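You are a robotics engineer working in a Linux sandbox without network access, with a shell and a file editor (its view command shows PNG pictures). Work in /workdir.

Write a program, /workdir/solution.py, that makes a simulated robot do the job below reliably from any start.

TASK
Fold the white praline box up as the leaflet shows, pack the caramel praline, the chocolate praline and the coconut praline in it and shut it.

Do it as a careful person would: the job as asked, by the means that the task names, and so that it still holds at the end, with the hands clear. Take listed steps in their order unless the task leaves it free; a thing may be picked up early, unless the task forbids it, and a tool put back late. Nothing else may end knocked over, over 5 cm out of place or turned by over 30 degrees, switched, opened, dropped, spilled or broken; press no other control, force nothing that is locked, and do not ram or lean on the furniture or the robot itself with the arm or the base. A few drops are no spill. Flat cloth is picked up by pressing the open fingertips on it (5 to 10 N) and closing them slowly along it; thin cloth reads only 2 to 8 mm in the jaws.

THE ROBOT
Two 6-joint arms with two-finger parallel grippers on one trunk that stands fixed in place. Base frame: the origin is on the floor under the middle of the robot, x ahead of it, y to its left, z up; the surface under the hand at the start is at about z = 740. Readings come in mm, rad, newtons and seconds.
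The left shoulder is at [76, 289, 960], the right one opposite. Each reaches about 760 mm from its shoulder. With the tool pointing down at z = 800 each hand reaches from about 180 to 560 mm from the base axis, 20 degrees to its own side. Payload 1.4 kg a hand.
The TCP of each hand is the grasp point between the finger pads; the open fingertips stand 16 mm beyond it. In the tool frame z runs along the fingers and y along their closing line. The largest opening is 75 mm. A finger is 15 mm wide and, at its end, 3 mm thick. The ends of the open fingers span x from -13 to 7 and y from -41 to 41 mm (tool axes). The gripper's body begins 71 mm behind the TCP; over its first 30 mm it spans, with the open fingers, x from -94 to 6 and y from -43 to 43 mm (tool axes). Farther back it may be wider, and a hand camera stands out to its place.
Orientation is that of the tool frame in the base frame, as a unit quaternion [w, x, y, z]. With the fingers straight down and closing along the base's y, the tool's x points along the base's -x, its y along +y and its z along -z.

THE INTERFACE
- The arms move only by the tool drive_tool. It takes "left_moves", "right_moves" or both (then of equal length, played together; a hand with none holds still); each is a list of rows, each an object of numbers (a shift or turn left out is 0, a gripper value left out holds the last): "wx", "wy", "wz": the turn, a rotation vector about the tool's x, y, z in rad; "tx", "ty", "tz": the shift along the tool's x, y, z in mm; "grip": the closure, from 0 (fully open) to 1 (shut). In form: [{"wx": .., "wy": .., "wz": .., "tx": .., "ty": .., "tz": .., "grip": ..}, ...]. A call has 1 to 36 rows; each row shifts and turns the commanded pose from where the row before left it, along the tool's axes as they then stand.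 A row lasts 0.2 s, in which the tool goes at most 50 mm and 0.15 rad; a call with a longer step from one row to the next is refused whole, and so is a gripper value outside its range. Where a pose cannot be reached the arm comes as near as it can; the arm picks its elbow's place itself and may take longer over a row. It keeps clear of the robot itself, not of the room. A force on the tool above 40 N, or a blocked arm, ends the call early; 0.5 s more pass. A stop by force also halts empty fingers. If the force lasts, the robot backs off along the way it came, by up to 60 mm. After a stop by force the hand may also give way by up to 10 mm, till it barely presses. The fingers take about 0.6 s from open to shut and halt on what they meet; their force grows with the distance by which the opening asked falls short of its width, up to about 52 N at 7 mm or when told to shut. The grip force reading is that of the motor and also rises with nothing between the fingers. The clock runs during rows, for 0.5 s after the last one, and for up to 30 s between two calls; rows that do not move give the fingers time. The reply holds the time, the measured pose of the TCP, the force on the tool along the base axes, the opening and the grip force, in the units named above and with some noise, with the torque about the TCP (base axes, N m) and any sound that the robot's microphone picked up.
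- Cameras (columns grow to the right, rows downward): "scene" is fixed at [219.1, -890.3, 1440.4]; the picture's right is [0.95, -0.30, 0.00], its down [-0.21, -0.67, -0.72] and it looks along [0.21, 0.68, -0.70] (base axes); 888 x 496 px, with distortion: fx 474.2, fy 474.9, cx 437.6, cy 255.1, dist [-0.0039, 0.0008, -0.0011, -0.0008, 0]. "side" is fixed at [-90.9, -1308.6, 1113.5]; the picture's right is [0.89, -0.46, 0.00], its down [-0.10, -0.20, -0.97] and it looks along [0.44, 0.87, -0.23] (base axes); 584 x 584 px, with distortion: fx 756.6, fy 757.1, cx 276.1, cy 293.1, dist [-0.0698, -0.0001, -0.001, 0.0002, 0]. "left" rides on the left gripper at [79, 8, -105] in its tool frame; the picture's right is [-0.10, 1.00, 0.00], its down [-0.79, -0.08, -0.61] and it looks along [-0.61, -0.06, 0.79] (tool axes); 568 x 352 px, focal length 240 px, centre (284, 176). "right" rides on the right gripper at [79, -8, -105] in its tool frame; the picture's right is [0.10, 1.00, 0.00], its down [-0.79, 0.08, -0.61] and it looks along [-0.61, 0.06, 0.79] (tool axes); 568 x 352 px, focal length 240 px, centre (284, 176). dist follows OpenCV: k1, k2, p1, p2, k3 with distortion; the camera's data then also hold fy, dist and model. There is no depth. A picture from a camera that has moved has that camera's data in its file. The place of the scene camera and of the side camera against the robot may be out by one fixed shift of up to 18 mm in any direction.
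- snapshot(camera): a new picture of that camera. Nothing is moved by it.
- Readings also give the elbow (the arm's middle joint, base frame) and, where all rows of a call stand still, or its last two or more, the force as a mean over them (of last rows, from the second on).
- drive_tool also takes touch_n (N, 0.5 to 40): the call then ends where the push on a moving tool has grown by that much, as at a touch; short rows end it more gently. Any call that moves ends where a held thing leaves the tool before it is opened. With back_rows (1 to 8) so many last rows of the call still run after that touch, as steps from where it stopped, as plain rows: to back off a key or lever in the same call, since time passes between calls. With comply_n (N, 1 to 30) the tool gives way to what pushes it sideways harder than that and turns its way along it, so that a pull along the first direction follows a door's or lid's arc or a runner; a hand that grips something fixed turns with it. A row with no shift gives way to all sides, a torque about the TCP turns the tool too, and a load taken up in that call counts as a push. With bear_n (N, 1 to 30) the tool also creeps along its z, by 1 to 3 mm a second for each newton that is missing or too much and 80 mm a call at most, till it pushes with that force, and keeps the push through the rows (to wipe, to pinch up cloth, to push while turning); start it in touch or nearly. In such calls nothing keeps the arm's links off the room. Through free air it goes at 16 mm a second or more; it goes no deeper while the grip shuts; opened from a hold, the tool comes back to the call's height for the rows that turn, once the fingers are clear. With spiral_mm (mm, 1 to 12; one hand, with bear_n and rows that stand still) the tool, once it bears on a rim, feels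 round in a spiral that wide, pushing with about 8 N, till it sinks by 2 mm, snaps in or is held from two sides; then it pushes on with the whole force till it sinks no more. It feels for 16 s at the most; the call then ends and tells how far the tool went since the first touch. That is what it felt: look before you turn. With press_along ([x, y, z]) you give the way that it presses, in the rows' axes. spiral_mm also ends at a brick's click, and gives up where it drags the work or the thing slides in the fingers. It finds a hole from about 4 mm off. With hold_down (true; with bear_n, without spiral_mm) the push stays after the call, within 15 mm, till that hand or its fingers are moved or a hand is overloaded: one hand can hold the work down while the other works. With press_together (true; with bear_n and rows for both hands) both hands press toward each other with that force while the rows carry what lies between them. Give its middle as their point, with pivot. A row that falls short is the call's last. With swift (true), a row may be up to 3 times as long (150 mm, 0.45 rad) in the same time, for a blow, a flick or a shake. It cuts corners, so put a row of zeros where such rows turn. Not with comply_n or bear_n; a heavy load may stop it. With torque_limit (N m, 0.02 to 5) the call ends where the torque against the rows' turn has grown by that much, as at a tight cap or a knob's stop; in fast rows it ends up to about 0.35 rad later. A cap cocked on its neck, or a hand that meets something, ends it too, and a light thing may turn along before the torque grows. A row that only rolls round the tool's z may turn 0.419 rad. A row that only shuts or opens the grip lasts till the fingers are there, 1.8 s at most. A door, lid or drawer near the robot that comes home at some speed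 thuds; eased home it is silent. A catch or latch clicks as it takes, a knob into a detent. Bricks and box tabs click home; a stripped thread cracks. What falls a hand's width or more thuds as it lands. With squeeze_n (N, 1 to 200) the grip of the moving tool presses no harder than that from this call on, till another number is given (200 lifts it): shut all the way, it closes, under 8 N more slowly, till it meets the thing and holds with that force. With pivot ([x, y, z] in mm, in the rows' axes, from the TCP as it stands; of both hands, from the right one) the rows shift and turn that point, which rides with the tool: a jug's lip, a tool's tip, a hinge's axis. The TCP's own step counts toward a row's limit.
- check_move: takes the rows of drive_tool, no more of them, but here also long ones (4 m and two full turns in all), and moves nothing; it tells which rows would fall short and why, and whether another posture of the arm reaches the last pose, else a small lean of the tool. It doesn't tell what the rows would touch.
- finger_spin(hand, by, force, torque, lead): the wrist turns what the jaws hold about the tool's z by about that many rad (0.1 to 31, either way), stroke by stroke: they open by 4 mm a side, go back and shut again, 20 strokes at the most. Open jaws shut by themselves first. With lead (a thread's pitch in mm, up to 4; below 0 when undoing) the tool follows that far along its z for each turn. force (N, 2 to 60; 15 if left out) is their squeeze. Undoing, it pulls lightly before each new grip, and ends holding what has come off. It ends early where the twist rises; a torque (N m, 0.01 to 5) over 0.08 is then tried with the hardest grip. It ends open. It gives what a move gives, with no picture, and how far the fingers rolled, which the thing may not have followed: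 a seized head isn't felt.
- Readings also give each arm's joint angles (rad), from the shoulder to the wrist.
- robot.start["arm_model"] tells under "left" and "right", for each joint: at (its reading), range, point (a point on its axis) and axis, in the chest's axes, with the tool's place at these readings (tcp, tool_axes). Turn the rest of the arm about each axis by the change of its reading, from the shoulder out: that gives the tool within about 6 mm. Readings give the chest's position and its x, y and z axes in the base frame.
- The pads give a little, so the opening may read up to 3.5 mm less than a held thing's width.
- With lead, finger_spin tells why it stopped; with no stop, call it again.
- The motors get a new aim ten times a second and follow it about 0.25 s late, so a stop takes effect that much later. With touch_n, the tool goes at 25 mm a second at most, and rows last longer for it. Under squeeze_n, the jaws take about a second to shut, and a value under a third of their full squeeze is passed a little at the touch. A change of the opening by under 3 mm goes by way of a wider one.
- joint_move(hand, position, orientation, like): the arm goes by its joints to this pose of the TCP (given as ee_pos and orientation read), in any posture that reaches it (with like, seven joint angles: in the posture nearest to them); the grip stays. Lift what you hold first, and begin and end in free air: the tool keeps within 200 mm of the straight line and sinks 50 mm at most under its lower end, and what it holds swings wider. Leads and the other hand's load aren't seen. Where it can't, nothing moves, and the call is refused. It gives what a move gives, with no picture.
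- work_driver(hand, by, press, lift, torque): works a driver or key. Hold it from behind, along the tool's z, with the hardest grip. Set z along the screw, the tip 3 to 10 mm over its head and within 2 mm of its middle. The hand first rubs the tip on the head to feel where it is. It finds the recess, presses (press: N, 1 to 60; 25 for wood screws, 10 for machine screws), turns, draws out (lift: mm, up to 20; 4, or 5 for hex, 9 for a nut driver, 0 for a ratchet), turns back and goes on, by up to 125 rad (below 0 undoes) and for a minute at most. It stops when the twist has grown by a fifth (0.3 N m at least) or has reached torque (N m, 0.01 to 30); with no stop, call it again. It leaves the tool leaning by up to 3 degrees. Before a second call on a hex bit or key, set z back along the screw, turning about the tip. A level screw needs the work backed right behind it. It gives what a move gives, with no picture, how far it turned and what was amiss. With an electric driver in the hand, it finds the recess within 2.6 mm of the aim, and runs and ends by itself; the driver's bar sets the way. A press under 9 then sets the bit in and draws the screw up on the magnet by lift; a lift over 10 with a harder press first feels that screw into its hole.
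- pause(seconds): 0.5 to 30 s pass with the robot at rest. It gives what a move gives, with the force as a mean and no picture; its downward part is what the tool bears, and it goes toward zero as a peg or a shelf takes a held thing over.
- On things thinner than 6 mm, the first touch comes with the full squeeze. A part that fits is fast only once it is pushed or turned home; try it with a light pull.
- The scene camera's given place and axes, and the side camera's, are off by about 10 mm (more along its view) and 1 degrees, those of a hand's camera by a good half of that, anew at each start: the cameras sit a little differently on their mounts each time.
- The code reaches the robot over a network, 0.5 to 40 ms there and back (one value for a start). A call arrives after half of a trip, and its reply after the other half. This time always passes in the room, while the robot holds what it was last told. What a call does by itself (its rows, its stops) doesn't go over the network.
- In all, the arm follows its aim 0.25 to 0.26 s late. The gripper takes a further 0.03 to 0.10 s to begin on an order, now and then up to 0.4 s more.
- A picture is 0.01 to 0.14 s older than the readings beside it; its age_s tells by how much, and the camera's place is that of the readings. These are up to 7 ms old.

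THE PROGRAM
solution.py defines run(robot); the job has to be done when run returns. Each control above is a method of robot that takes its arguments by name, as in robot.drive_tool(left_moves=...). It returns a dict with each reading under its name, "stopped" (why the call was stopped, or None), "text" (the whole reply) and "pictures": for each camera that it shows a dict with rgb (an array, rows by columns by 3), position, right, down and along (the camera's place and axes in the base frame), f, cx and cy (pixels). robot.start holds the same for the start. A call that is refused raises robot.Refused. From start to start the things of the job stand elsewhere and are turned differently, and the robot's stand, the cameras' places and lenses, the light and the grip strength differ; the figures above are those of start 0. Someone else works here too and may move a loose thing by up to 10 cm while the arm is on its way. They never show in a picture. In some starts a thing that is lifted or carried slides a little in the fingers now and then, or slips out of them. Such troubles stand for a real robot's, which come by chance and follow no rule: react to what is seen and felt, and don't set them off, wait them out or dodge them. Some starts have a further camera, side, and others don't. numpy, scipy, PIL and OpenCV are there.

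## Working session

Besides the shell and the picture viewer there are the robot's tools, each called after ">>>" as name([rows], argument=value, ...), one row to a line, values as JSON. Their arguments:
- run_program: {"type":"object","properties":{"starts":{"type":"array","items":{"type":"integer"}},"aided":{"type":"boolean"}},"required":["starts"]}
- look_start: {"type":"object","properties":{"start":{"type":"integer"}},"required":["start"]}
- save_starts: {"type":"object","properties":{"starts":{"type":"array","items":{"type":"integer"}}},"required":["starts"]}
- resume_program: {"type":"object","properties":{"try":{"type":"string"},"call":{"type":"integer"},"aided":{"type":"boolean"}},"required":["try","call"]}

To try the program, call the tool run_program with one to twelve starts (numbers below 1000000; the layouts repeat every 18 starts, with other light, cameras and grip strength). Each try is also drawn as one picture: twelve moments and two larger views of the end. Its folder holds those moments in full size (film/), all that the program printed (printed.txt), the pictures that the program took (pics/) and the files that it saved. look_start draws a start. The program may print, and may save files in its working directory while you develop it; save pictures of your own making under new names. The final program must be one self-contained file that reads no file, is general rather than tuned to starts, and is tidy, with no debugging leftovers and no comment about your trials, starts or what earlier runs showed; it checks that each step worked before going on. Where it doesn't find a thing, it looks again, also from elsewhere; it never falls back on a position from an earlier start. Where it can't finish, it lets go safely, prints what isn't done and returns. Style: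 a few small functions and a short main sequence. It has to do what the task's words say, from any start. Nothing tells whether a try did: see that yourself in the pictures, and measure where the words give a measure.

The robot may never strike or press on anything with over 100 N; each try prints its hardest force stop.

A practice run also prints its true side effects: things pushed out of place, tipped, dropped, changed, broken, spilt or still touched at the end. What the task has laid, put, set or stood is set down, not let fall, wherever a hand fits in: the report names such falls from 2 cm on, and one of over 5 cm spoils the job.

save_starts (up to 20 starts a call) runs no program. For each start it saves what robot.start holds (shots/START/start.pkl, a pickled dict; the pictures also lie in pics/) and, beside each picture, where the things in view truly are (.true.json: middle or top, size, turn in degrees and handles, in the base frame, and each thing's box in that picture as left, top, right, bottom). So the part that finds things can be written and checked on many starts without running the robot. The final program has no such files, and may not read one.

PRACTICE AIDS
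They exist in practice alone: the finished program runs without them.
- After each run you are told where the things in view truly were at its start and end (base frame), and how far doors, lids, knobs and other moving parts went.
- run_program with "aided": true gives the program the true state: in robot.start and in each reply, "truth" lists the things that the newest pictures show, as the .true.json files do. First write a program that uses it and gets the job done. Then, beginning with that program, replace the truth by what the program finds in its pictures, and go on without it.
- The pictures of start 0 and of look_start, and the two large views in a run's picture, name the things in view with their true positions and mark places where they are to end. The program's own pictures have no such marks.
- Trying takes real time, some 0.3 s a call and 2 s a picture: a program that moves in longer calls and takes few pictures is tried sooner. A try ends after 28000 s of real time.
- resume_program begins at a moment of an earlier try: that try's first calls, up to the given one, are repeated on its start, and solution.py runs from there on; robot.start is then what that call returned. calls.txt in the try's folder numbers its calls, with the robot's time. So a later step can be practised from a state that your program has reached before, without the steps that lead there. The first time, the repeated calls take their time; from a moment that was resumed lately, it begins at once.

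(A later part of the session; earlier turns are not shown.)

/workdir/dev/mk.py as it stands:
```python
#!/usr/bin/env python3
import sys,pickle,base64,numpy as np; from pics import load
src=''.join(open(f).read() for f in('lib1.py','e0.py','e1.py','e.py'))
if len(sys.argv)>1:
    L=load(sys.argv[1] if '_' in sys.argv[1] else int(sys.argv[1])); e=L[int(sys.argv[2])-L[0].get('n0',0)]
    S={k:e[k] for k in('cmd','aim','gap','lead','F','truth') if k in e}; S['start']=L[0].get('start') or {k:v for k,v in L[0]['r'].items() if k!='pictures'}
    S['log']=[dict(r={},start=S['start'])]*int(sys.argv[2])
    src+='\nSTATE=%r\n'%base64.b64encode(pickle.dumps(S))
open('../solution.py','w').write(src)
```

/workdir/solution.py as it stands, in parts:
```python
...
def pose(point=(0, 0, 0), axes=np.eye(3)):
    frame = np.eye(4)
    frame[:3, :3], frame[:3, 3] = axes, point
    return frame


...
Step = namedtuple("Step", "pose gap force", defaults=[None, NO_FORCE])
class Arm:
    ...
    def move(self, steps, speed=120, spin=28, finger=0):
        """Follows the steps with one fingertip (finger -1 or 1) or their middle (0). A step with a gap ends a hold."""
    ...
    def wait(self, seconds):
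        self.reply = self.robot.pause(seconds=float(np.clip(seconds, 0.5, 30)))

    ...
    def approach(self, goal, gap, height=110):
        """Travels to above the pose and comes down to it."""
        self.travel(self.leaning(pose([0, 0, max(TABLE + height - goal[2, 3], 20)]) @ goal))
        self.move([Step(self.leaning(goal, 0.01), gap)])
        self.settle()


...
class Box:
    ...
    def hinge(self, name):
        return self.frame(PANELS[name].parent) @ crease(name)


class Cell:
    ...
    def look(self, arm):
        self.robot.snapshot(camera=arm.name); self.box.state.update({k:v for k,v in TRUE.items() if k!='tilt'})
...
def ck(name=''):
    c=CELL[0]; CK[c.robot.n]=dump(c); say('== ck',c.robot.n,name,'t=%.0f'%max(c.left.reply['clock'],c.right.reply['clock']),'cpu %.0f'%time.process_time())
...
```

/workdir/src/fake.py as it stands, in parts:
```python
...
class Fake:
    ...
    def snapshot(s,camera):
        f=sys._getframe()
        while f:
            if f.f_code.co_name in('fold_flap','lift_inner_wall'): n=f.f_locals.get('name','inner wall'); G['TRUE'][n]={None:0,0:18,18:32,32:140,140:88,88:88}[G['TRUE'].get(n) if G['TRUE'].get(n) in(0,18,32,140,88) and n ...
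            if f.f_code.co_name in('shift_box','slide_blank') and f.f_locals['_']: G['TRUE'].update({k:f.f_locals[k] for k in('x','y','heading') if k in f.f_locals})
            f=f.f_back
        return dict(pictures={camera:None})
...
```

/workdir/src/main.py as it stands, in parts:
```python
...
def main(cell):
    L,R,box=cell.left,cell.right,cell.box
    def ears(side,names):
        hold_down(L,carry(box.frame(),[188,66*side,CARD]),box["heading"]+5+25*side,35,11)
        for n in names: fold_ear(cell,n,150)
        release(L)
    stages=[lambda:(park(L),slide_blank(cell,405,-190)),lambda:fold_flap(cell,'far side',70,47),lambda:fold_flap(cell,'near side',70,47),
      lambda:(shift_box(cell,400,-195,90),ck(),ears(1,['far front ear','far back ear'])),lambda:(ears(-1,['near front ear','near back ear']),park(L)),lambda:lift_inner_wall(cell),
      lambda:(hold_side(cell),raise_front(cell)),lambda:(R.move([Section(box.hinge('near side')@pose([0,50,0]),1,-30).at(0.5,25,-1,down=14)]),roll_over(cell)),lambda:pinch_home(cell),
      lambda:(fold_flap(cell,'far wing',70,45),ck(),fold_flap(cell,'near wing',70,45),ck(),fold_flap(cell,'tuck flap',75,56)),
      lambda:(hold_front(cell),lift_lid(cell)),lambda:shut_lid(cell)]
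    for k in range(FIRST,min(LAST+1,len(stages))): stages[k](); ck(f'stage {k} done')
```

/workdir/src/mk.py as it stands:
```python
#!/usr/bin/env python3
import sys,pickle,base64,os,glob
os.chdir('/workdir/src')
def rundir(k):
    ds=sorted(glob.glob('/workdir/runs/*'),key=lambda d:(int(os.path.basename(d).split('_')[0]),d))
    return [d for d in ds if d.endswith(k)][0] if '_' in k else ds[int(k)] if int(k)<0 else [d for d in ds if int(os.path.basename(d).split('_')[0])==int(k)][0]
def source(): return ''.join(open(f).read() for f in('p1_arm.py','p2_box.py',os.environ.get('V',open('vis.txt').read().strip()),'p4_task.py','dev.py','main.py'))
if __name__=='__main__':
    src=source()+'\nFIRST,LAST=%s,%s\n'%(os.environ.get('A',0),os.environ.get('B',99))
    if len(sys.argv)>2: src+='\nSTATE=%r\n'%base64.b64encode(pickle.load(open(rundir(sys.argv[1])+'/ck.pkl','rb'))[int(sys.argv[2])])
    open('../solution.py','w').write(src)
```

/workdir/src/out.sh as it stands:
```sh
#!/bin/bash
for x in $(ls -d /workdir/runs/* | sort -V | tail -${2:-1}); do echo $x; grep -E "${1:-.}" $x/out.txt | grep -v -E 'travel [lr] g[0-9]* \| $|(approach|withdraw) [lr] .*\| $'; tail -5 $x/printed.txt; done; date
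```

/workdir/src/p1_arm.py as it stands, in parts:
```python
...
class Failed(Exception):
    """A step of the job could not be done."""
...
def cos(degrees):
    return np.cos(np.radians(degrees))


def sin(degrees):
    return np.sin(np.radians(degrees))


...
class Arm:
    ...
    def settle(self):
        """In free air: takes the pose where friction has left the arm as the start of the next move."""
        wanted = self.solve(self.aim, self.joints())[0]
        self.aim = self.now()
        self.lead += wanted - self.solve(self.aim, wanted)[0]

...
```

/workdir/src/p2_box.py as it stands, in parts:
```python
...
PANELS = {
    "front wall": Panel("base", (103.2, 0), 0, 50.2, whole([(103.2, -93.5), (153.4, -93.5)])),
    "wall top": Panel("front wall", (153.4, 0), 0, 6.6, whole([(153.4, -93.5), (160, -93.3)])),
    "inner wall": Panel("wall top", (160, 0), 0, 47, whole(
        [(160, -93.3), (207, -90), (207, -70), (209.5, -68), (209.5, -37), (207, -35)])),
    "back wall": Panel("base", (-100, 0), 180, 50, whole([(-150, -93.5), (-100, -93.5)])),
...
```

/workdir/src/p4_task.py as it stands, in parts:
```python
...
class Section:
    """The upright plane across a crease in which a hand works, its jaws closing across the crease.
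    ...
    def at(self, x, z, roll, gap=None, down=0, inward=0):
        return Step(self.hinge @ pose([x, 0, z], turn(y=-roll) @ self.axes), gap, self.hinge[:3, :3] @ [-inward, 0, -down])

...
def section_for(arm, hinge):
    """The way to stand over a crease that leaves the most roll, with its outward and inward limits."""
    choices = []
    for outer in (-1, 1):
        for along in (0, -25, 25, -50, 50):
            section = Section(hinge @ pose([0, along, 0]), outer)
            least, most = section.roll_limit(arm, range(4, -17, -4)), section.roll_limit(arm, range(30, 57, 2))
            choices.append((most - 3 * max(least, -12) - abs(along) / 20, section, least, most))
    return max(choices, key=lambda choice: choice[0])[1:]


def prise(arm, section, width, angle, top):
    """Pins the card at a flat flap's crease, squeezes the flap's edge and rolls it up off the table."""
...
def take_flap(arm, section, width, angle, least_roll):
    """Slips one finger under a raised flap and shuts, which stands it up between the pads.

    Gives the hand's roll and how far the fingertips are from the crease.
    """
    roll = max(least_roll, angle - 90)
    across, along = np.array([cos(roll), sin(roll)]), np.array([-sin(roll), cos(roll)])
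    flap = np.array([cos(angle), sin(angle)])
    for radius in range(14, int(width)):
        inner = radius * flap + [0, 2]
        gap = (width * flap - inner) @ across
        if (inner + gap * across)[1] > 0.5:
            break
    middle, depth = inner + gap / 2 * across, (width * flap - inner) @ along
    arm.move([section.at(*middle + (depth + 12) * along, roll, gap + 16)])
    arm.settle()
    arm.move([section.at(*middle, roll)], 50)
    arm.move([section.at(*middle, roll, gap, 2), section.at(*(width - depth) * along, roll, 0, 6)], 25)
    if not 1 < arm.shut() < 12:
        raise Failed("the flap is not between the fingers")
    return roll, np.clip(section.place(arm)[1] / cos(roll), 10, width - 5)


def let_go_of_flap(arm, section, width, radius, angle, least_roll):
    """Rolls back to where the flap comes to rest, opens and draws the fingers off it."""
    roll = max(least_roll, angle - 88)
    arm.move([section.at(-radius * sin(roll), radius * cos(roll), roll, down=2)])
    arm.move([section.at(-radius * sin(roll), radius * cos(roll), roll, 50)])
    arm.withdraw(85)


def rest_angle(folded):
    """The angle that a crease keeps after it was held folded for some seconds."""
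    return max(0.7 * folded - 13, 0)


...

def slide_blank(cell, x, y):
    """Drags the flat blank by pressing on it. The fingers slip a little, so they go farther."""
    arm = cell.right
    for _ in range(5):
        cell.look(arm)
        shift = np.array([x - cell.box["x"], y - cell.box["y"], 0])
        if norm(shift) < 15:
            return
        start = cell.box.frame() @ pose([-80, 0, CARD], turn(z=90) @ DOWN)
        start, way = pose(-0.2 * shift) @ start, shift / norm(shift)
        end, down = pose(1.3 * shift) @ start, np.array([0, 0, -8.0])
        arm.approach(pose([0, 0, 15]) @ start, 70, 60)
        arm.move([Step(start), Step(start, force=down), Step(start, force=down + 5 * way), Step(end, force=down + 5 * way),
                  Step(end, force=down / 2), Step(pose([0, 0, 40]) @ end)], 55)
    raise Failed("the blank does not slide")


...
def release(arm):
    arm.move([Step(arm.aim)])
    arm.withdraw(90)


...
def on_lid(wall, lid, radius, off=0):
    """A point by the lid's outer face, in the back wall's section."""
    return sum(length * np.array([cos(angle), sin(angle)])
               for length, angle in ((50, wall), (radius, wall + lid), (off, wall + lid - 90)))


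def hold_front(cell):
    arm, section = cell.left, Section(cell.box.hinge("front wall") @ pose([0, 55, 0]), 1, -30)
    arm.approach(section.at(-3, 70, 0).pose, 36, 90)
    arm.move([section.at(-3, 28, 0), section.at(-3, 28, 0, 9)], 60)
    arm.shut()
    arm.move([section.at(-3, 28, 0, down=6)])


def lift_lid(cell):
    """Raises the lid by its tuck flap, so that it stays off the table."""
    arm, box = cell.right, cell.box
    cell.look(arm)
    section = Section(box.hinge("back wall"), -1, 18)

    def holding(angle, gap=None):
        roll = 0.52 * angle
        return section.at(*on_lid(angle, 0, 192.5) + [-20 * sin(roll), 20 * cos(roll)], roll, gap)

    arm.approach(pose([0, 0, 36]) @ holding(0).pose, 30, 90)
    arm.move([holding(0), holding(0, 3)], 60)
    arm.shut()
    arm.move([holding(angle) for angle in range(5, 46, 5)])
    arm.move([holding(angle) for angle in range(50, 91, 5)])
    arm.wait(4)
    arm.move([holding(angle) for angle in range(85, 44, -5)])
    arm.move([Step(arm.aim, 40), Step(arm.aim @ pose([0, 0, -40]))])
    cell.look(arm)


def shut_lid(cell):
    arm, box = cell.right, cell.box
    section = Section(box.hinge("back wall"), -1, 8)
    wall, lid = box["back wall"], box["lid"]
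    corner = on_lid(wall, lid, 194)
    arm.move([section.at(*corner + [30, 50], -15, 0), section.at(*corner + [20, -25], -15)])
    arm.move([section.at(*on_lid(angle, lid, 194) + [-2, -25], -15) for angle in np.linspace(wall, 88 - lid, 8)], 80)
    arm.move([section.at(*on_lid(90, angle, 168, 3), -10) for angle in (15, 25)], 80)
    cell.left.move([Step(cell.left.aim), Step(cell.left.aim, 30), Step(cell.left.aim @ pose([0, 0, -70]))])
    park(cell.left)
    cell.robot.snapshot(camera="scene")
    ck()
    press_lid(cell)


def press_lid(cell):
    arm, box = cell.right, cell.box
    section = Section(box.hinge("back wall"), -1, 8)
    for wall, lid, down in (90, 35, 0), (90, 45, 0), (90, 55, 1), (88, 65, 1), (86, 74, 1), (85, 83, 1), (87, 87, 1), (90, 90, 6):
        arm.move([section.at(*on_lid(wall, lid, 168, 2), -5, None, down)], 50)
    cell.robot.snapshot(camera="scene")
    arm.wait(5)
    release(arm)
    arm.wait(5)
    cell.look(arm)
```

>>> resume_program(try="049_start13", call=269, aided=true)

```text
start 13: the program ran to its end; ended at 653 s after 36 calls; force stops 0; side effects: treat box lid is still touched; picture: runs/050_start13/film.png
truly, at the start (base frame, mm): white praline box middle [404.0, -51.0, 741.0], turned 179.0 degrees; caramel praline middle [478.0, 294.0, 758.0], turned -86.0 degrees; white praline box inside top [404.0, -53.0, 743.0], turned 179.0 degrees; chocolate praline middle [398.0, 289.0, 758.0], turned -46.0 degrees; coconut praline middle [318.0, 283.0, 758.0], turned -6.0 degrees; white praline box right side middle [283.0, -50.0, 741.0], turned to 0.0 degrees (shut 90.0, open 0.0); praline board middle [398.0, 289.0, 745.0], turned 94.0 degrees; white praline box right front ear middle [284.0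, 78.0, 741.0], turned to -0.0 degrees (shut 90.0, open 0.0); white praline box right back ear middle [281.0, -176.0, 741.0], turned to 0.0 degrees (shut 90.0, open 0.0); white praline box inner wall middle [406.0, 132.0, 741.0], turned to 0.0 degrees (shut 90.0, open 0.0); white praline box front wall middle [405.0, 76.0, 741.0], turned to -0.0 degrees (shut 90.0, open 0.0); white praline box wall top middle [406.0, 104.0, 741.0], turned to -0.0 degrees (shut 90.0, open 0.0); white praline box back wall middle [403.0, -178.0, 741.0], turned to -0.0 degrees (shut 90.0, open 0.0); white praline box left side middle [526.0, -52.0, 741.0], turned to 0.0 degrees (shut 90.0, open 0.0); white praline box right lid wing middle [290.0, -301.0, 741.0], turned to 0.0 degrees (shut 90.0, open 0.0); white praline box left front ear middle [527.0, 75.0, 741.0], turned to -0.0 degrees (shut 90.0, open 0.0)
truly, at the end (base frame, mm): white praline box middle [379.0, 115.0, 741.0], turned -175.0 degrees; caramel praline middle [478.0, 294.0, 758.0], turned -86.0 degrees; white praline box inside top [379.0, 114.0, 743.0], turned -175.0 degrees; chocolate praline middle [398.0, 289.0, 758.0], turned -46.0 degrees; coconut praline middle [318.0, 283.0, 758.0], turned -6.0 degrees; white praline box lid middle [395.0, -65.0, 864.0], turned to 7.6 degrees (shut 90.0, open 0.0); white praline box lid flap middle [398.0, -97.0, 960.0], turned to 83.9 degrees (shut 90.0, open 0.0); white praline box right lid wing middle [298.0, -59.0, 877.0], turned to 78.4 degrees (shut 90.0, open 0.0); white praline box left lid wing middle [489.0, -41.0, 877.0], turned to 79.3 degrees (shut 90.0, open 0.0); white praline box back wall middle [389.0, -1.0, 761.0], turned to 52.1 degrees (shut 90.0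, open 0.0); white praline box right back ear middle [319.0, 10.0, 767.0], turned to 87.6 degrees (shut 90.0, open 0.0); white praline box left back ear middle [456.0, 22.0, 767.0], turned to 87.5 degrees (shut 90.0, open 0.0); white praline box wall top middle [370.0, 213.0, 792.0], turned to 78.7 degrees (shut 90.0, open 0.0); praline board middle [398.0, 289.0, 745.0], turned 94.0 degrees; white praline box front wall middle [369.0, 217.0, 767.0], turned to 89.5 degrees (shut 90.0, open 0.0); white praline box inner wall middle [370.0, 210.0, 768.0], turned to 100.3 degrees (shut 90.0, open 0.0)
truly, parts that move: white praline box right side turns from 90 (shut) to 0 (open) degrees: 0 at the start, 0 to 88.8 on the way, 88.7 at the end; white praline box right front ear turns from 90 (shut) to 0 (open) degrees: -0 at the start, -0 to 90 on the way, 89.6 at the end; white praline box right back ear turns from 90 (shut) to 0 (open) degrees: 0 at the start, 0 to 90 on the way, 87.6 at the end; white praline box inner wall turns from 90 (shut) to 0 (open) degrees: 0 at the start, 0 to 101.5 on the way, 100.3 at the end; white praline box front wall turns from 90 (shut) to 0 (open) degrees: -0 at the start, -0 to 90.5 on the way, 89.5 at the end; white praline box wall top turns from 90 (shut) to 0 (open) degrees: -0 at the start, -0 to 79.3 on the way, 78.7 at the end; white praline box back wall turns from 90 (shut) to 0 (open) degrees: -0 at the start, -0.1 to 90.5 on the way, 52.1 at the end; white praline box left side turns from 90 (shut) to 0 (open) degrees: 0 at the start, 0 to 89.8 on the way, 89.7 at the end
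```

```bash
cd /workdir/src && ./out.sh
```

```text
/workdir/runs/050_start13
272 hold_fron l e 2,1,-2 F 3,1,2 g10 | 393,-203 IW101 TF86
273 hold_fron/shut l e 2,1,-2 F -2,-1,2 g8/58 | 
274 hold_fron l e 3,2,-3 F 2,0,9 g8/57 | 
278 lift_lid r e 0,1,-2 F -2,-2,0 g3 | TF89
279 lift_lid/shut r e 0,1,-2 F -1,-2,3 g2/58 | TF90
280 lift_lid r e -1,-1,-1 F -2,6,-5 g2/58 | 394,-203 t1 LID13 TF67
281 lift_lid r e -1,-1,2 F -5,5,-2 g2/58 | LID11 TF46
282 pause 4.0 | LID10
283 lift_lid r e 0,-2,0 F 1,-1,2 g2/58 | 395,-204 t0 LID2 TF68
284 lift_lid r e 0,0,2 F -1,1,-4 g40 | LID-1
== ck 285 stage 10 done t=616 cpu 1
286 shut_lid r e -2,-3,27 F -5,-1,14 g0 | LID-4
287 shut_lid r e -3,1,-2 F -1,-5,2 g0 | 396,-203 h89 IW102 LID10 TF85
288 shut_lid r e -6,1,-2 F -2,6,0 g0 | LID22 TF84
289 shut_lid l e 1,0,0 F 2,-1,-2 g30 | 394,-160 h90 NB89 IW100 LID14
290 park/travel l g30 | 396,-117 h89 NB88 FB89 BW76 LID12
== ck 291  t=631 cpu 1
292 shut_lid/press_lid r e -2,2,-3 F -3,5,-1 g0 | 396,-115 NB89 BW83 LID14
293 shut_lid/press_lid r e -1,0,1 F -1,0,3 g0 | 397,-111 BW87 LID16
294 shut_lid/press_lid r e -3,1,-4 F -3,4,0 g0 | 398,-92 NB90 FB90 BW90
295 shut_lid/press_lid r e -3,2,-3 F 0,-1,3 g0 | 399,-73 h88 LID15
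296 shut_lid/press_lid r e -3,2,-4 F -1,0,2 g0 | 399,-56 LID14
297 shut_lid/press_lid r e -3,2,-3 F -2,2,3 g0 | 399,-23 h89 NB89 FB89 BW84 LID12
298 shut_lid/press_lid r e -2,2,-4 F -1,0,3 g0 | 387,53 h95 NB88 FB88 BW62 LID9
299 shut_lid/press_lid r e -8,13,-17 F -2,3,3 g0 | 378,113 BW48 LID7 the right wrist leant on something, up to 5 N
301 pause 5.0 | 378,114
302 press_lid/release r e -5,9,-14 F 0,-4,-2 g0 | BW49
303 release/withdraw r e -1,-1,1 F 2,-7,-1 g0 | 379,114 BW52 LID8
== ck 305 stage 11 done t=653 cpu 1
== ck 305 end t=653 cpu 1
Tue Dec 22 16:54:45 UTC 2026
```

```bash
cd /workdir/src && python3 - <<'EOF'
s=open('p4_task.py').read()
a=s.index("def shut_lid(cell):")
s=s[:a]+'''def shut_lid(cell):
    arm, box = cell.right, cell.box
    cell.left.move([Step(cell.left.aim), Step(cell.left.aim, 30), Step(cell.left.aim @ pose([0, 0, -60]))])
    cell.robot.snapshot(camera="scene")
    cell.look(arm)
    front = Section(box.hinge("front wall"), 1)
    cell.left.approach(front.at(16, 20, -40).pose, 0, 90)
    cell.left.move([front.at(6, 20, -40)], 40)
    section = Section(box.hinge("back wall"), -1, 10)
    wall, lid = box["back wall"], box["lid"]
    corner = on_lid(wall, lid, 194)
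    arm.move([section.at(*corner + [30, 50], -15, 0), section.at(*corner + [20, -25], -20)])
    arm.move([section.at(*on_lid(angle, lid, 194) + [-4, -25], -20) for angle in np.linspace(wall, 88 - lid, 8)], 80)
    arm.move([section.at(*on_lid(90, angle, 165, 3), -25) for angle in (15, 25)], 80)
    ck()
    press_lid(cell)


def press_lid(cell):
    arm, box = cell.right, cell.box
    section = Section(box.hinge("back wall"), -1, 10)
    for wall, lid, down in (90, 35, 0), (90, 45, 0), (90, 55, 1), (88, 65, 1), (86, 74, 1), (85, 83, 1), (87, 87, 1), (90, 90, 6):
        arm.move([section.at(*on_lid(wall, lid, 165, 2), -25, None, down)], 50)
    cell.robot.snapshot(camera="scene")
    cell.look(cell.left)
    arm.wait(5)
    release(arm)
    arm.wait(5)
    cell.look(arm)
'''
open('p4_task.py','w').write(s)
EOF
A=11 B=11 ./mk.py 50 285 && sed -i 's/^    wall, lid = box\["back wall"\], box\["lid"\]/    wall, lid = max(box["back wall"],48), box["lid"]/' ../solution.py && python3 fake.py
```

```text
CMD out of reach right [ 387. -499.  969.] [-37.  36.  56.  89.  71. -34.]
== ck 294  t=14 cpu 1
== ck 309 stage 11 done t=34 cpu 1
== ck 309 end t=34 cpu 1
clearance {1: (11, 306, array([  0., -25.,   0.]), array([ 0., 25.,  0.]))}
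```

```bash
cd /workdir/src && sed -i 's/Section(box.hinge("back wall"), -1, 10)/Section(box.hinge("back wall"), -1, 14)/; s/angle, 165, 3/angle, 160, 3/; s/lid, 165, 2/lid, 160, 2/' p4_task.py && A=11 B=11 ./mk.py 50 285 && sed -i 's/^    wall, lid = box\["back wall"\], box\["lid"\]/    wall, lid = max(box["back wall"],48), box["lid"]/' ../solution.py && python3 fake.py
```

```text
== ck 294  t=14 cpu 1
== ck 309 stage 11 done t=34 cpu 1
== ck 309 end t=34 cpu 1
clearance {1: (15, 306, array([  0., -25.,   0.]), array([ 0., 25.,  0.]))}
```

>>> resume_program(try="050_start13", call=285, aided=true)

```text
start 13: the program ran to its end; ended at 651 s after 24 calls; force stops 0; side effects: none; picture: runs/051_start13/film.png
truly, at the start (base frame, mm): white praline box middle [404.0, -51.0, 741.0], turned 179.0 degrees; caramel praline middle [478.0, 294.0, 758.0], turned -86.0 degrees; white praline box inside top [404.0, -53.0, 743.0], turned 179.0 degrees; chocolate praline middle [398.0, 289.0, 758.0], turned -46.0 degrees; coconut praline middle [318.0, 283.0, 758.0], turned -6.0 degrees; white praline box right side middle [283.0, -50.0, 741.0], turned to 0.0 degrees (shut 90.0, open 0.0); praline board middle [398.0, 289.0, 745.0], turned 94.0 degrees; white praline box right front ear middle [284.0, 78.0, 741.0], turned to -0.0 degrees (shut 90.0, open 0.0); white praline box right back ear middle [281.0, -176.0, 741.0], turned to 0.0 degrees (shut 90.0, open 0.0); white praline box inner wall middle [406.0, 132.0, 741.0], turned to 0.0 degrees (shut 90.0, open 0.0); white praline box front wall middle [405.0, 76.0, 741.0], turned to -0.0 degrees (shut 90.0, open 0.0); white praline box wall top middle [406.0, 104.0, 741.0], turned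 to -0.0 degrees (shut 90.0, open 0.0); white praline box back wall middle [403.0, -178.0, 741.0], turned to -0.0 degrees (shut 90.0, open 0.0); white praline box left side middle [526.0, -52.0, 741.0], turned to 0.0 degrees (shut 90.0, open 0.0); white praline box right lid wing middle [290.0, -301.0, 741.0], turned to 0.0 degrees (shut 90.0, open 0.0); white praline box left front ear middle [527.0, 75.0, 741.0], turned to -0.0 degrees (shut 90.0, open 0.0)
truly, at the end (base frame, mm): white praline box middle [395.0, -203.0, 741.0], turned 178.0 degrees; caramel praline middle [478.0, 294.0, 758.0], turned -86.0 degrees; white praline box inside top [395.0, -204.0, 743.0], turned 178.0 degrees; chocolate praline middle [398.0, 289.0, 758.0], turned -46.0 degrees; coconut praline middle [318.0, 283.0, 758.0], turned -6.0 degrees; white praline box front wall middle [398.0, -101.0, 767.0], turned to 89.5 degrees (shut 90.0, open 0.0); white praline box inner wall middle [397.0, -108.0, 768.0], turned to 100.3 degrees (shut 90.0, open 0.0); white praline box wall top middle [397.0, -104.0, 792.0], turned to 78.8 degrees (shut 90.0, open 0.0); white praline box left front ear middle [465.0, -106.0, 767.0], turned to 89.6 degrees (shut 90.0, open 0.0); white praline box right front ear middle [330.0, -102.0, 767.0], turned to 89.6 degrees (shut 90.0, open 0.0); white praline box right side middle [298.0, -200.0, 767.0], turned to 88.8 degrees (shut 90.0, open 0.0); white praline box left side middle [491.0, -206.0, 767.0], turned to 89.7 degrees (shut 90.0, open 0.0); white praline box right back ear middle [323.0, -300.0, 767.0], turned to 87.7 degrees (shut 90.0, open 0.0); white praline box left back ear middle [460.0, -304.0, 767.0], turned to 87.6 degrees (shut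 90.0, open 0.0); white praline box back wall middle [391.0, -326.0, 754.0], turned to 28.6 degrees (shut 90.0, open 0.0); white praline box lid middle [388.0, -434.0, 810.0], turned to -1.2 degrees (shut 90.0, open 0.0)
truly, parts that move: white praline box right side turns from 90 (shut) to 0 (open) degrees: 0 at the start, 0 to 88.8 on the way, 88.8 at the end; white praline box right front ear turns from 90 (shut) to 0 (open) degrees: -0 at the start, -0 to 90 on the way, 89.6 at the end; white praline box right back ear turns from 90 (shut) to 0 (open) degrees: 0 at the start, 0 to 88.9 on the way, 87.7 at the end; white praline box inner wall turns from 90 (shut) to 0 (open) degrees: 0 at the start, 0 to 101.4 on the way, 100.3 at the end; white praline box front wall turns from 90 (shut) to 0 (open) degrees: -0 at the start, -0 to 90.5 on the way, 89.5 at the end; white praline box wall top turns from 90 (shut) to 0 (open) degrees: -0 at the start, -0 to 79.3 on the way, 78.8 at the end; white praline box back wall turns from 90 (shut) to 0 (open) degrees: -0 at the start, -0 to 28.6 on the way, 28.6 at the end; white praline box left side turns from 90 (shut) to 0 (open) degrees: 0 at the start, 0 to 89.7 on the way, 89.7 at the end
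```

```bash
cd /workdir/src && ./out.sh
```

```text
/workdir/runs/051_start13
286 shut_lid l e 3,1,-3 F -3,-3,-3 g30 | IW100
291 shut_lid l e 1,0,-1 F 3,5,2 g0 | 
292 shut_lid r e 0,-2,0 F 0,-2,3 g0 | 
293 shut_lid r e -1,0,-2 F -3,-10,2 g0 | 
294 shut_lid r e -2,0,-2 F -1,-5,1 g0 | FB88 BW29
== ck 294  t=630 cpu 0
295 shut_lid/press_lid r e -1,1,-3 F -1,2,-1 g0 | 
296 shut_lid/press_lid r e -1,0,-3 F -1,2,2 g0 | 
297 shut_lid/press_lid r e -2,2,-5 F -2,-2,2 g0 | 
298 shut_lid/press_lid r e -2,2,-6 F 0,-1,2 g0 | 
299 shut_lid/press_lid r e -3,3,-6 F -1,-3,4 g0 | 
300 shut_lid/press_lid r e -2,4,-5 F -1,-1,2 g0 | 
301 shut_lid/press_lid r e -4,3,-6 F 0,-1,2 g0 | 
302 shut_lid/press_lid r e -11,16,-19 F 0,-1,3 g0 | 
306 press_lid/release r e -6,13,-17 F -1,0,-2 g0 | 
== ck 309 stage 11 done t=651 cpu 1
== ck 309 end t=651 cpu 1
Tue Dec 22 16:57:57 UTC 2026
```

```bash
cd /workdir/src && A=11 B=11 ./mk.py 50 285 && sed -i 's/^    wall, lid = box\["back wall"\], box\["lid"\]/    wall, lid = 28.6, -1.2/' ../solution.py && python3 fake.py
```

```text
== ck 294  t=16 cpu 1
== ck 309 stage 11 done t=36 cpu 1
== ck 309 end t=36 cpu 1
clearance {1: (15, 306, array([  0., -25.,   0.]), array([ 0., 25.,  0.]))}
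```

>>> resume_program(try="050_start13", call=285, aided=true)

```text
start 13: the program ran to its end; ended at 653 s after 24 calls; force stops 0; side effects: treat box front is still touched; treat box lid is still touched; picture: runs/052_start13/film.png
truly, at the start (base frame, mm): white praline box middle [404.0, -51.0, 741.0], turned 179.0 degrees; caramel praline middle [478.0, 294.0, 758.0], turned -86.0 degrees; white praline box inside top [404.0, -53.0, 743.0], turned 179.0 degrees; chocolate praline middle [398.0, 289.0, 758.0], turned -46.0 degrees; coconut praline middle [318.0, 283.0, 758.0], turned -6.0 degrees; white praline box right side middle [283.0, -50.0, 741.0], turned to 0.0 degrees (shut 90.0, open 0.0); praline board middle [398.0, 289.0, 745.0], turned 94.0 degrees; white praline box right front ear middle [284.0, 78.0, 741.0], turned to -0.0 degrees (shut 90.0, open 0.0); white praline box right back ear middle [281.0, -176.0, 741.0], turned to 0.0 degrees (shut 90.0, open 0.0); white praline box inner wall middle [406.0, 132.0, 741.0], turned to 0.0 degrees (shut 90.0, open 0.0); white praline box front wall middle [405.0, 76.0, 741.0], turned to -0.0 degrees (shut 90.0, open 0.0); white praline box wall top middle [406.0, 104.0, 741.0], turned to -0.0 degrees (shut 90.0, open 0.0); white praline box back wall middle [403.0, -178.0, 741.0], turned to -0.0 degrees (shut 90.0, open 0.0); white praline box left side middle [526.0, -52.0, 741.0], turned to 0.0 degrees (shut 90.0, open 0.0); white praline box right lid wing middle [290.0, -301.0, 741.0], turned to 0.0 degrees (shut 90.0, open 0.0); white praline box left front ear middle [527.0, 75.0, 741.0], turned to -0.0 degrees (shut 90.0, open 0.0)
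truly, at the end (base frame, mm): white praline box middle [440.0, -165.0, 742.0], turned -158.0 degrees; caramel praline middle [478.0, 294.0, 758.0], turned -86.0 degrees; white praline box inside top [441.0, -167.0, 743.0], turned -158.0 degrees; coconut praline middle [318.0, 283.0, 758.0], turned -6.0 degrees; white praline box front wall middle [403.0, -71.0, 767.0], turned to 90.5 degrees (shut 90.0, open 0.0); white praline box inner wall middle [405.0, -78.0, 768.0], turned to 100.3 degrees (shut 90.0, open 0.0); white praline box lid middle [453.0, -199.0, 864.0], turned to 40.5 degrees (shut 90.0, open 0.0); white praline box wall top middle [404.0, -75.0, 792.0], turned to 78.7 degrees (shut 90.0, open 0.0); white praline box left lid wing middle [537.0, -147.0, 854.0], turned to 75.2 degrees (shut 90.0, open 0.0); white praline box lid flap middle [422.0, -121.0, 928.0], turned to 68.9 degrees (shut 90.0, open 0.0); white praline box right lid wing middle [357.0, -219.0, 854.0], turned to 76.0 degrees (shut 90.0, open 0.0); white praline box back wall middle [477.0, -259.0, 767.0], turned to 91.3 degrees (shut 90.0, open 0.0); white praline box left back ear middle [539.0, -222.0, 768.0], turned to 109.8 degrees (shut 90.0, open 0.0); white praline box left side middle [530.0, -129.0, 767.0], turned to 88.5 degrees (shut 90.0, open 0.0); white praline box right side middle [350.0, -201.0, 767.0], turned to 88.5 degrees (shut 90.0, open 0.0); white praline box right back ear middle [407.0, -274.0, 768.0], turned to 109.8 degrees (shut 90.0, open 0.0)
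truly, parts that move: white praline box right side turns from 90 (shut) to 0 (open) degrees: 0 at the start, 0 to 88.8 on the way, 88.5 at the end; white praline box right front ear turns from 90 (shut) to 0 (open) degrees: -0 at the start, -0 to 90.5 on the way, 90.5 at the end; white praline box right back ear turns from 90 (shut) to 0 (open) degrees: 0 at the start, 0 to 109.8 on the way, 109.8 at the end; white praline box inner wall turns from 90 (shut) to 0 (open) degrees: 0 at the start, 0 to 101.4 on the way, 100.3 at the end; white praline box front wall turns from 90 (shut) to 0 (open) degrees: -0 at the start, -0 to 90.5 on the way, 90.5 at the end; white praline box wall top turns from 90 (shut) to 0 (open) degrees: -0 at the start, -0 to 79 on the way, 78.7 at the end; white praline box back wall turns from 90 (shut) to 0 (open) degrees: -0 at the start, -0 to 91.3 on the way, 91.3 at the end; white praline box left side turns from 90 (shut) to 0 (open) degrees: 0 at the start, 0 to 89.7 on the way, 88.5 at the end
```

```bash
cd /workdir/src && ./out.sh
```

```text
/workdir/runs/052_start13
286 shut_lid l e 3,1,-2 F 0,-1,-2 g30 | NB88 IW100
291 shut_lid l e 0,1,-1 F 4,5,2 g0 | 
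292 shut_lid r e 0,0,0 F 0,-2,2 g0 | 
293 shut_lid r e -3,0,-2 F -3,-5,1 g0 | 396,-200 h89 LID7 TF69
294 shut_lid r e -4,-1,-1 F -2,0,0 g0 | 394,-201 h88 t9 LID14
== ck 294  t=631 cpu 0
295 shut_lid/press_lid r e -4,-1,0 F -3,-2,3 g0 | LID28
296 shut_lid/press_lid r e -4,0,-2 F -2,0,4 g0 | 395,-201 LID41
297 shut_lid/press_lid r e -26,-9,7 F -9,3,9 g0 | 405,-191 h93 t3 NS88 FS89 FG76
298 shut_lid/press_lid r e -38,-22,19 F -12,4,15 g0 | 422,-181 h101 t0 FS88 NW77
299 shut_lid/press_lid r e -48,-40,28 F -12,0,13 g0 | 434,-173 h106 t1 BW91 NW76 FG75
300 shut_lid/press_lid r e -66,-58,34 F -13,0,14 g0 | 434,-172 h107 t0 FB101
301 shut_lid/press_lid r e -75,-64,44 F -13,2,16 g0 | 441,-167 h112 FB102
302 shut_lid/press_lid r e -86,-67,45 F -14,7,23 g0 | FB104
303 snaps  | NB104
305 pause 5.0 | NB109 FB109 LID40
306 press_lid/release r e -86,-71,52 F -14,3,18 g0 | NB110 FB110
308 pause 5.0 | 441,-166
== ck 309 stage 11 done t=653 cpu 1
== ck 309 end t=653 cpu 1
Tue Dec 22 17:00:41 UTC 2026
```

```bash
cd /workdir/src && python3 - <<'EOF'
s=open('p4_task.py').read()
a=s.index("def let_go_of_flap"); b=s.index("def slide_blank")
s=s[:a]+'''def press_over(arm, section, radius, angle):
    """Pins the card inside a held flap with one finger and presses the flap over with the other."""
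    roll, pin, inner = 25, 50, -section.outer
    gap = (1.5 + pin * sin(angle) + 2.5 * cos(angle)) / sin(angle - roll)
    arm.move([section.at(-radius * sin(roll), radius * cos(roll), roll, down=3), section.at(-pin / 2 - 4.5, 12, roll, 45, 8)], 50)
    arm.move([section.at(-pin, 2, roll, 45, 15), section.at(-pin, 2, roll, gap, 15)], 12, finger=inner)
    arm.wait(6)
    arm.move([section.at(-pin, 2, roll, 72, 12), section.at(-pin, 2, roll)], 25, finger=inner)
    arm.move([section.at(-25, 70, 10)])


def fold_flap(cell, name, wanted):
    """Folds a flap that lies on the table far over, so that it springs back to the wanted angle."""
    arm, width, over = cell.right, PANELS[name].width, (wanted + 1.5) / 0.6
    for _ in range(7):
        cell.look(arm)
        if cell.box[name] > wanted - 2.5:
            return
        section, least, most = section_for(arm, cell.box.hinge(name))
        if cell.box[name] < 24:
            prise(arm, section, width, cell.box[name], most)
            continue
        _, radius = take_flap(arm, section, width, cell.box[name], least)
        press_over(arm, section, radius, over)
        over += 4
    raise Failed(f"the {name} does not stay up")


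'''+s[b:]
s=s.replace("range(30, 57, 2)","range(30, 43, 2)").replace("rest_angle(folded)","90")
s=s.replace("""    arm.move([section.at(*middle + (depth + 12) * along, roll, gap + 16)])
    arm.settle()
""","""    arm.approach(section.at(*middle + (depth + 12) * along, roll).pose, gap + 16, 75)
""")
s=s.replace("roll = 0.52 * angle","roll = 0.74 * angle").replace("range(50, 91, 5)","range(50, 81, 5)").replace("range(85, 44, -5)","range(75, 29, -5)").replace('-1, 18)','-1, 22)')
s=s.replace("pose([0, 55, 0]), 1, -30)","pose([0, 30, 0]), 1, -14)")
open('p4_task.py','w').write(s)
s=open('main.py').read()
s=s.replace("'far wing',70,45","'far wing',91").replace("'near wing',70,45","'near wing',91").replace("'tuck flap',75,56","'tuck flap',99")
open('main.py','w').write(s)
s=open('fake.py').read()
s=s.replace("{None:0,0:18,18:32,32:140,140:88,88:88}","{None:0,0:18,18:32,32:99,99:99}").replace("in(0,18,32,140,88)","in(0,18,32,99)")
open('fake.py','w').write(s)
EOF
A=9 B=10 ./mk.py 49 269 && python3 fake.py
```

```text
== ck 295  t=51 cpu 2
== ck 321  t=103 cpu 2
== ck 347 stage 9 done t=155 cpu 3
== ck 363 stage 10 done t=181 cpu 3
== ck 363 end t=181 cpu 3
clearance {3: (35, 359, array([ -76.,  -17., -280.]), array([ -44.,   36., -196.]))}
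```

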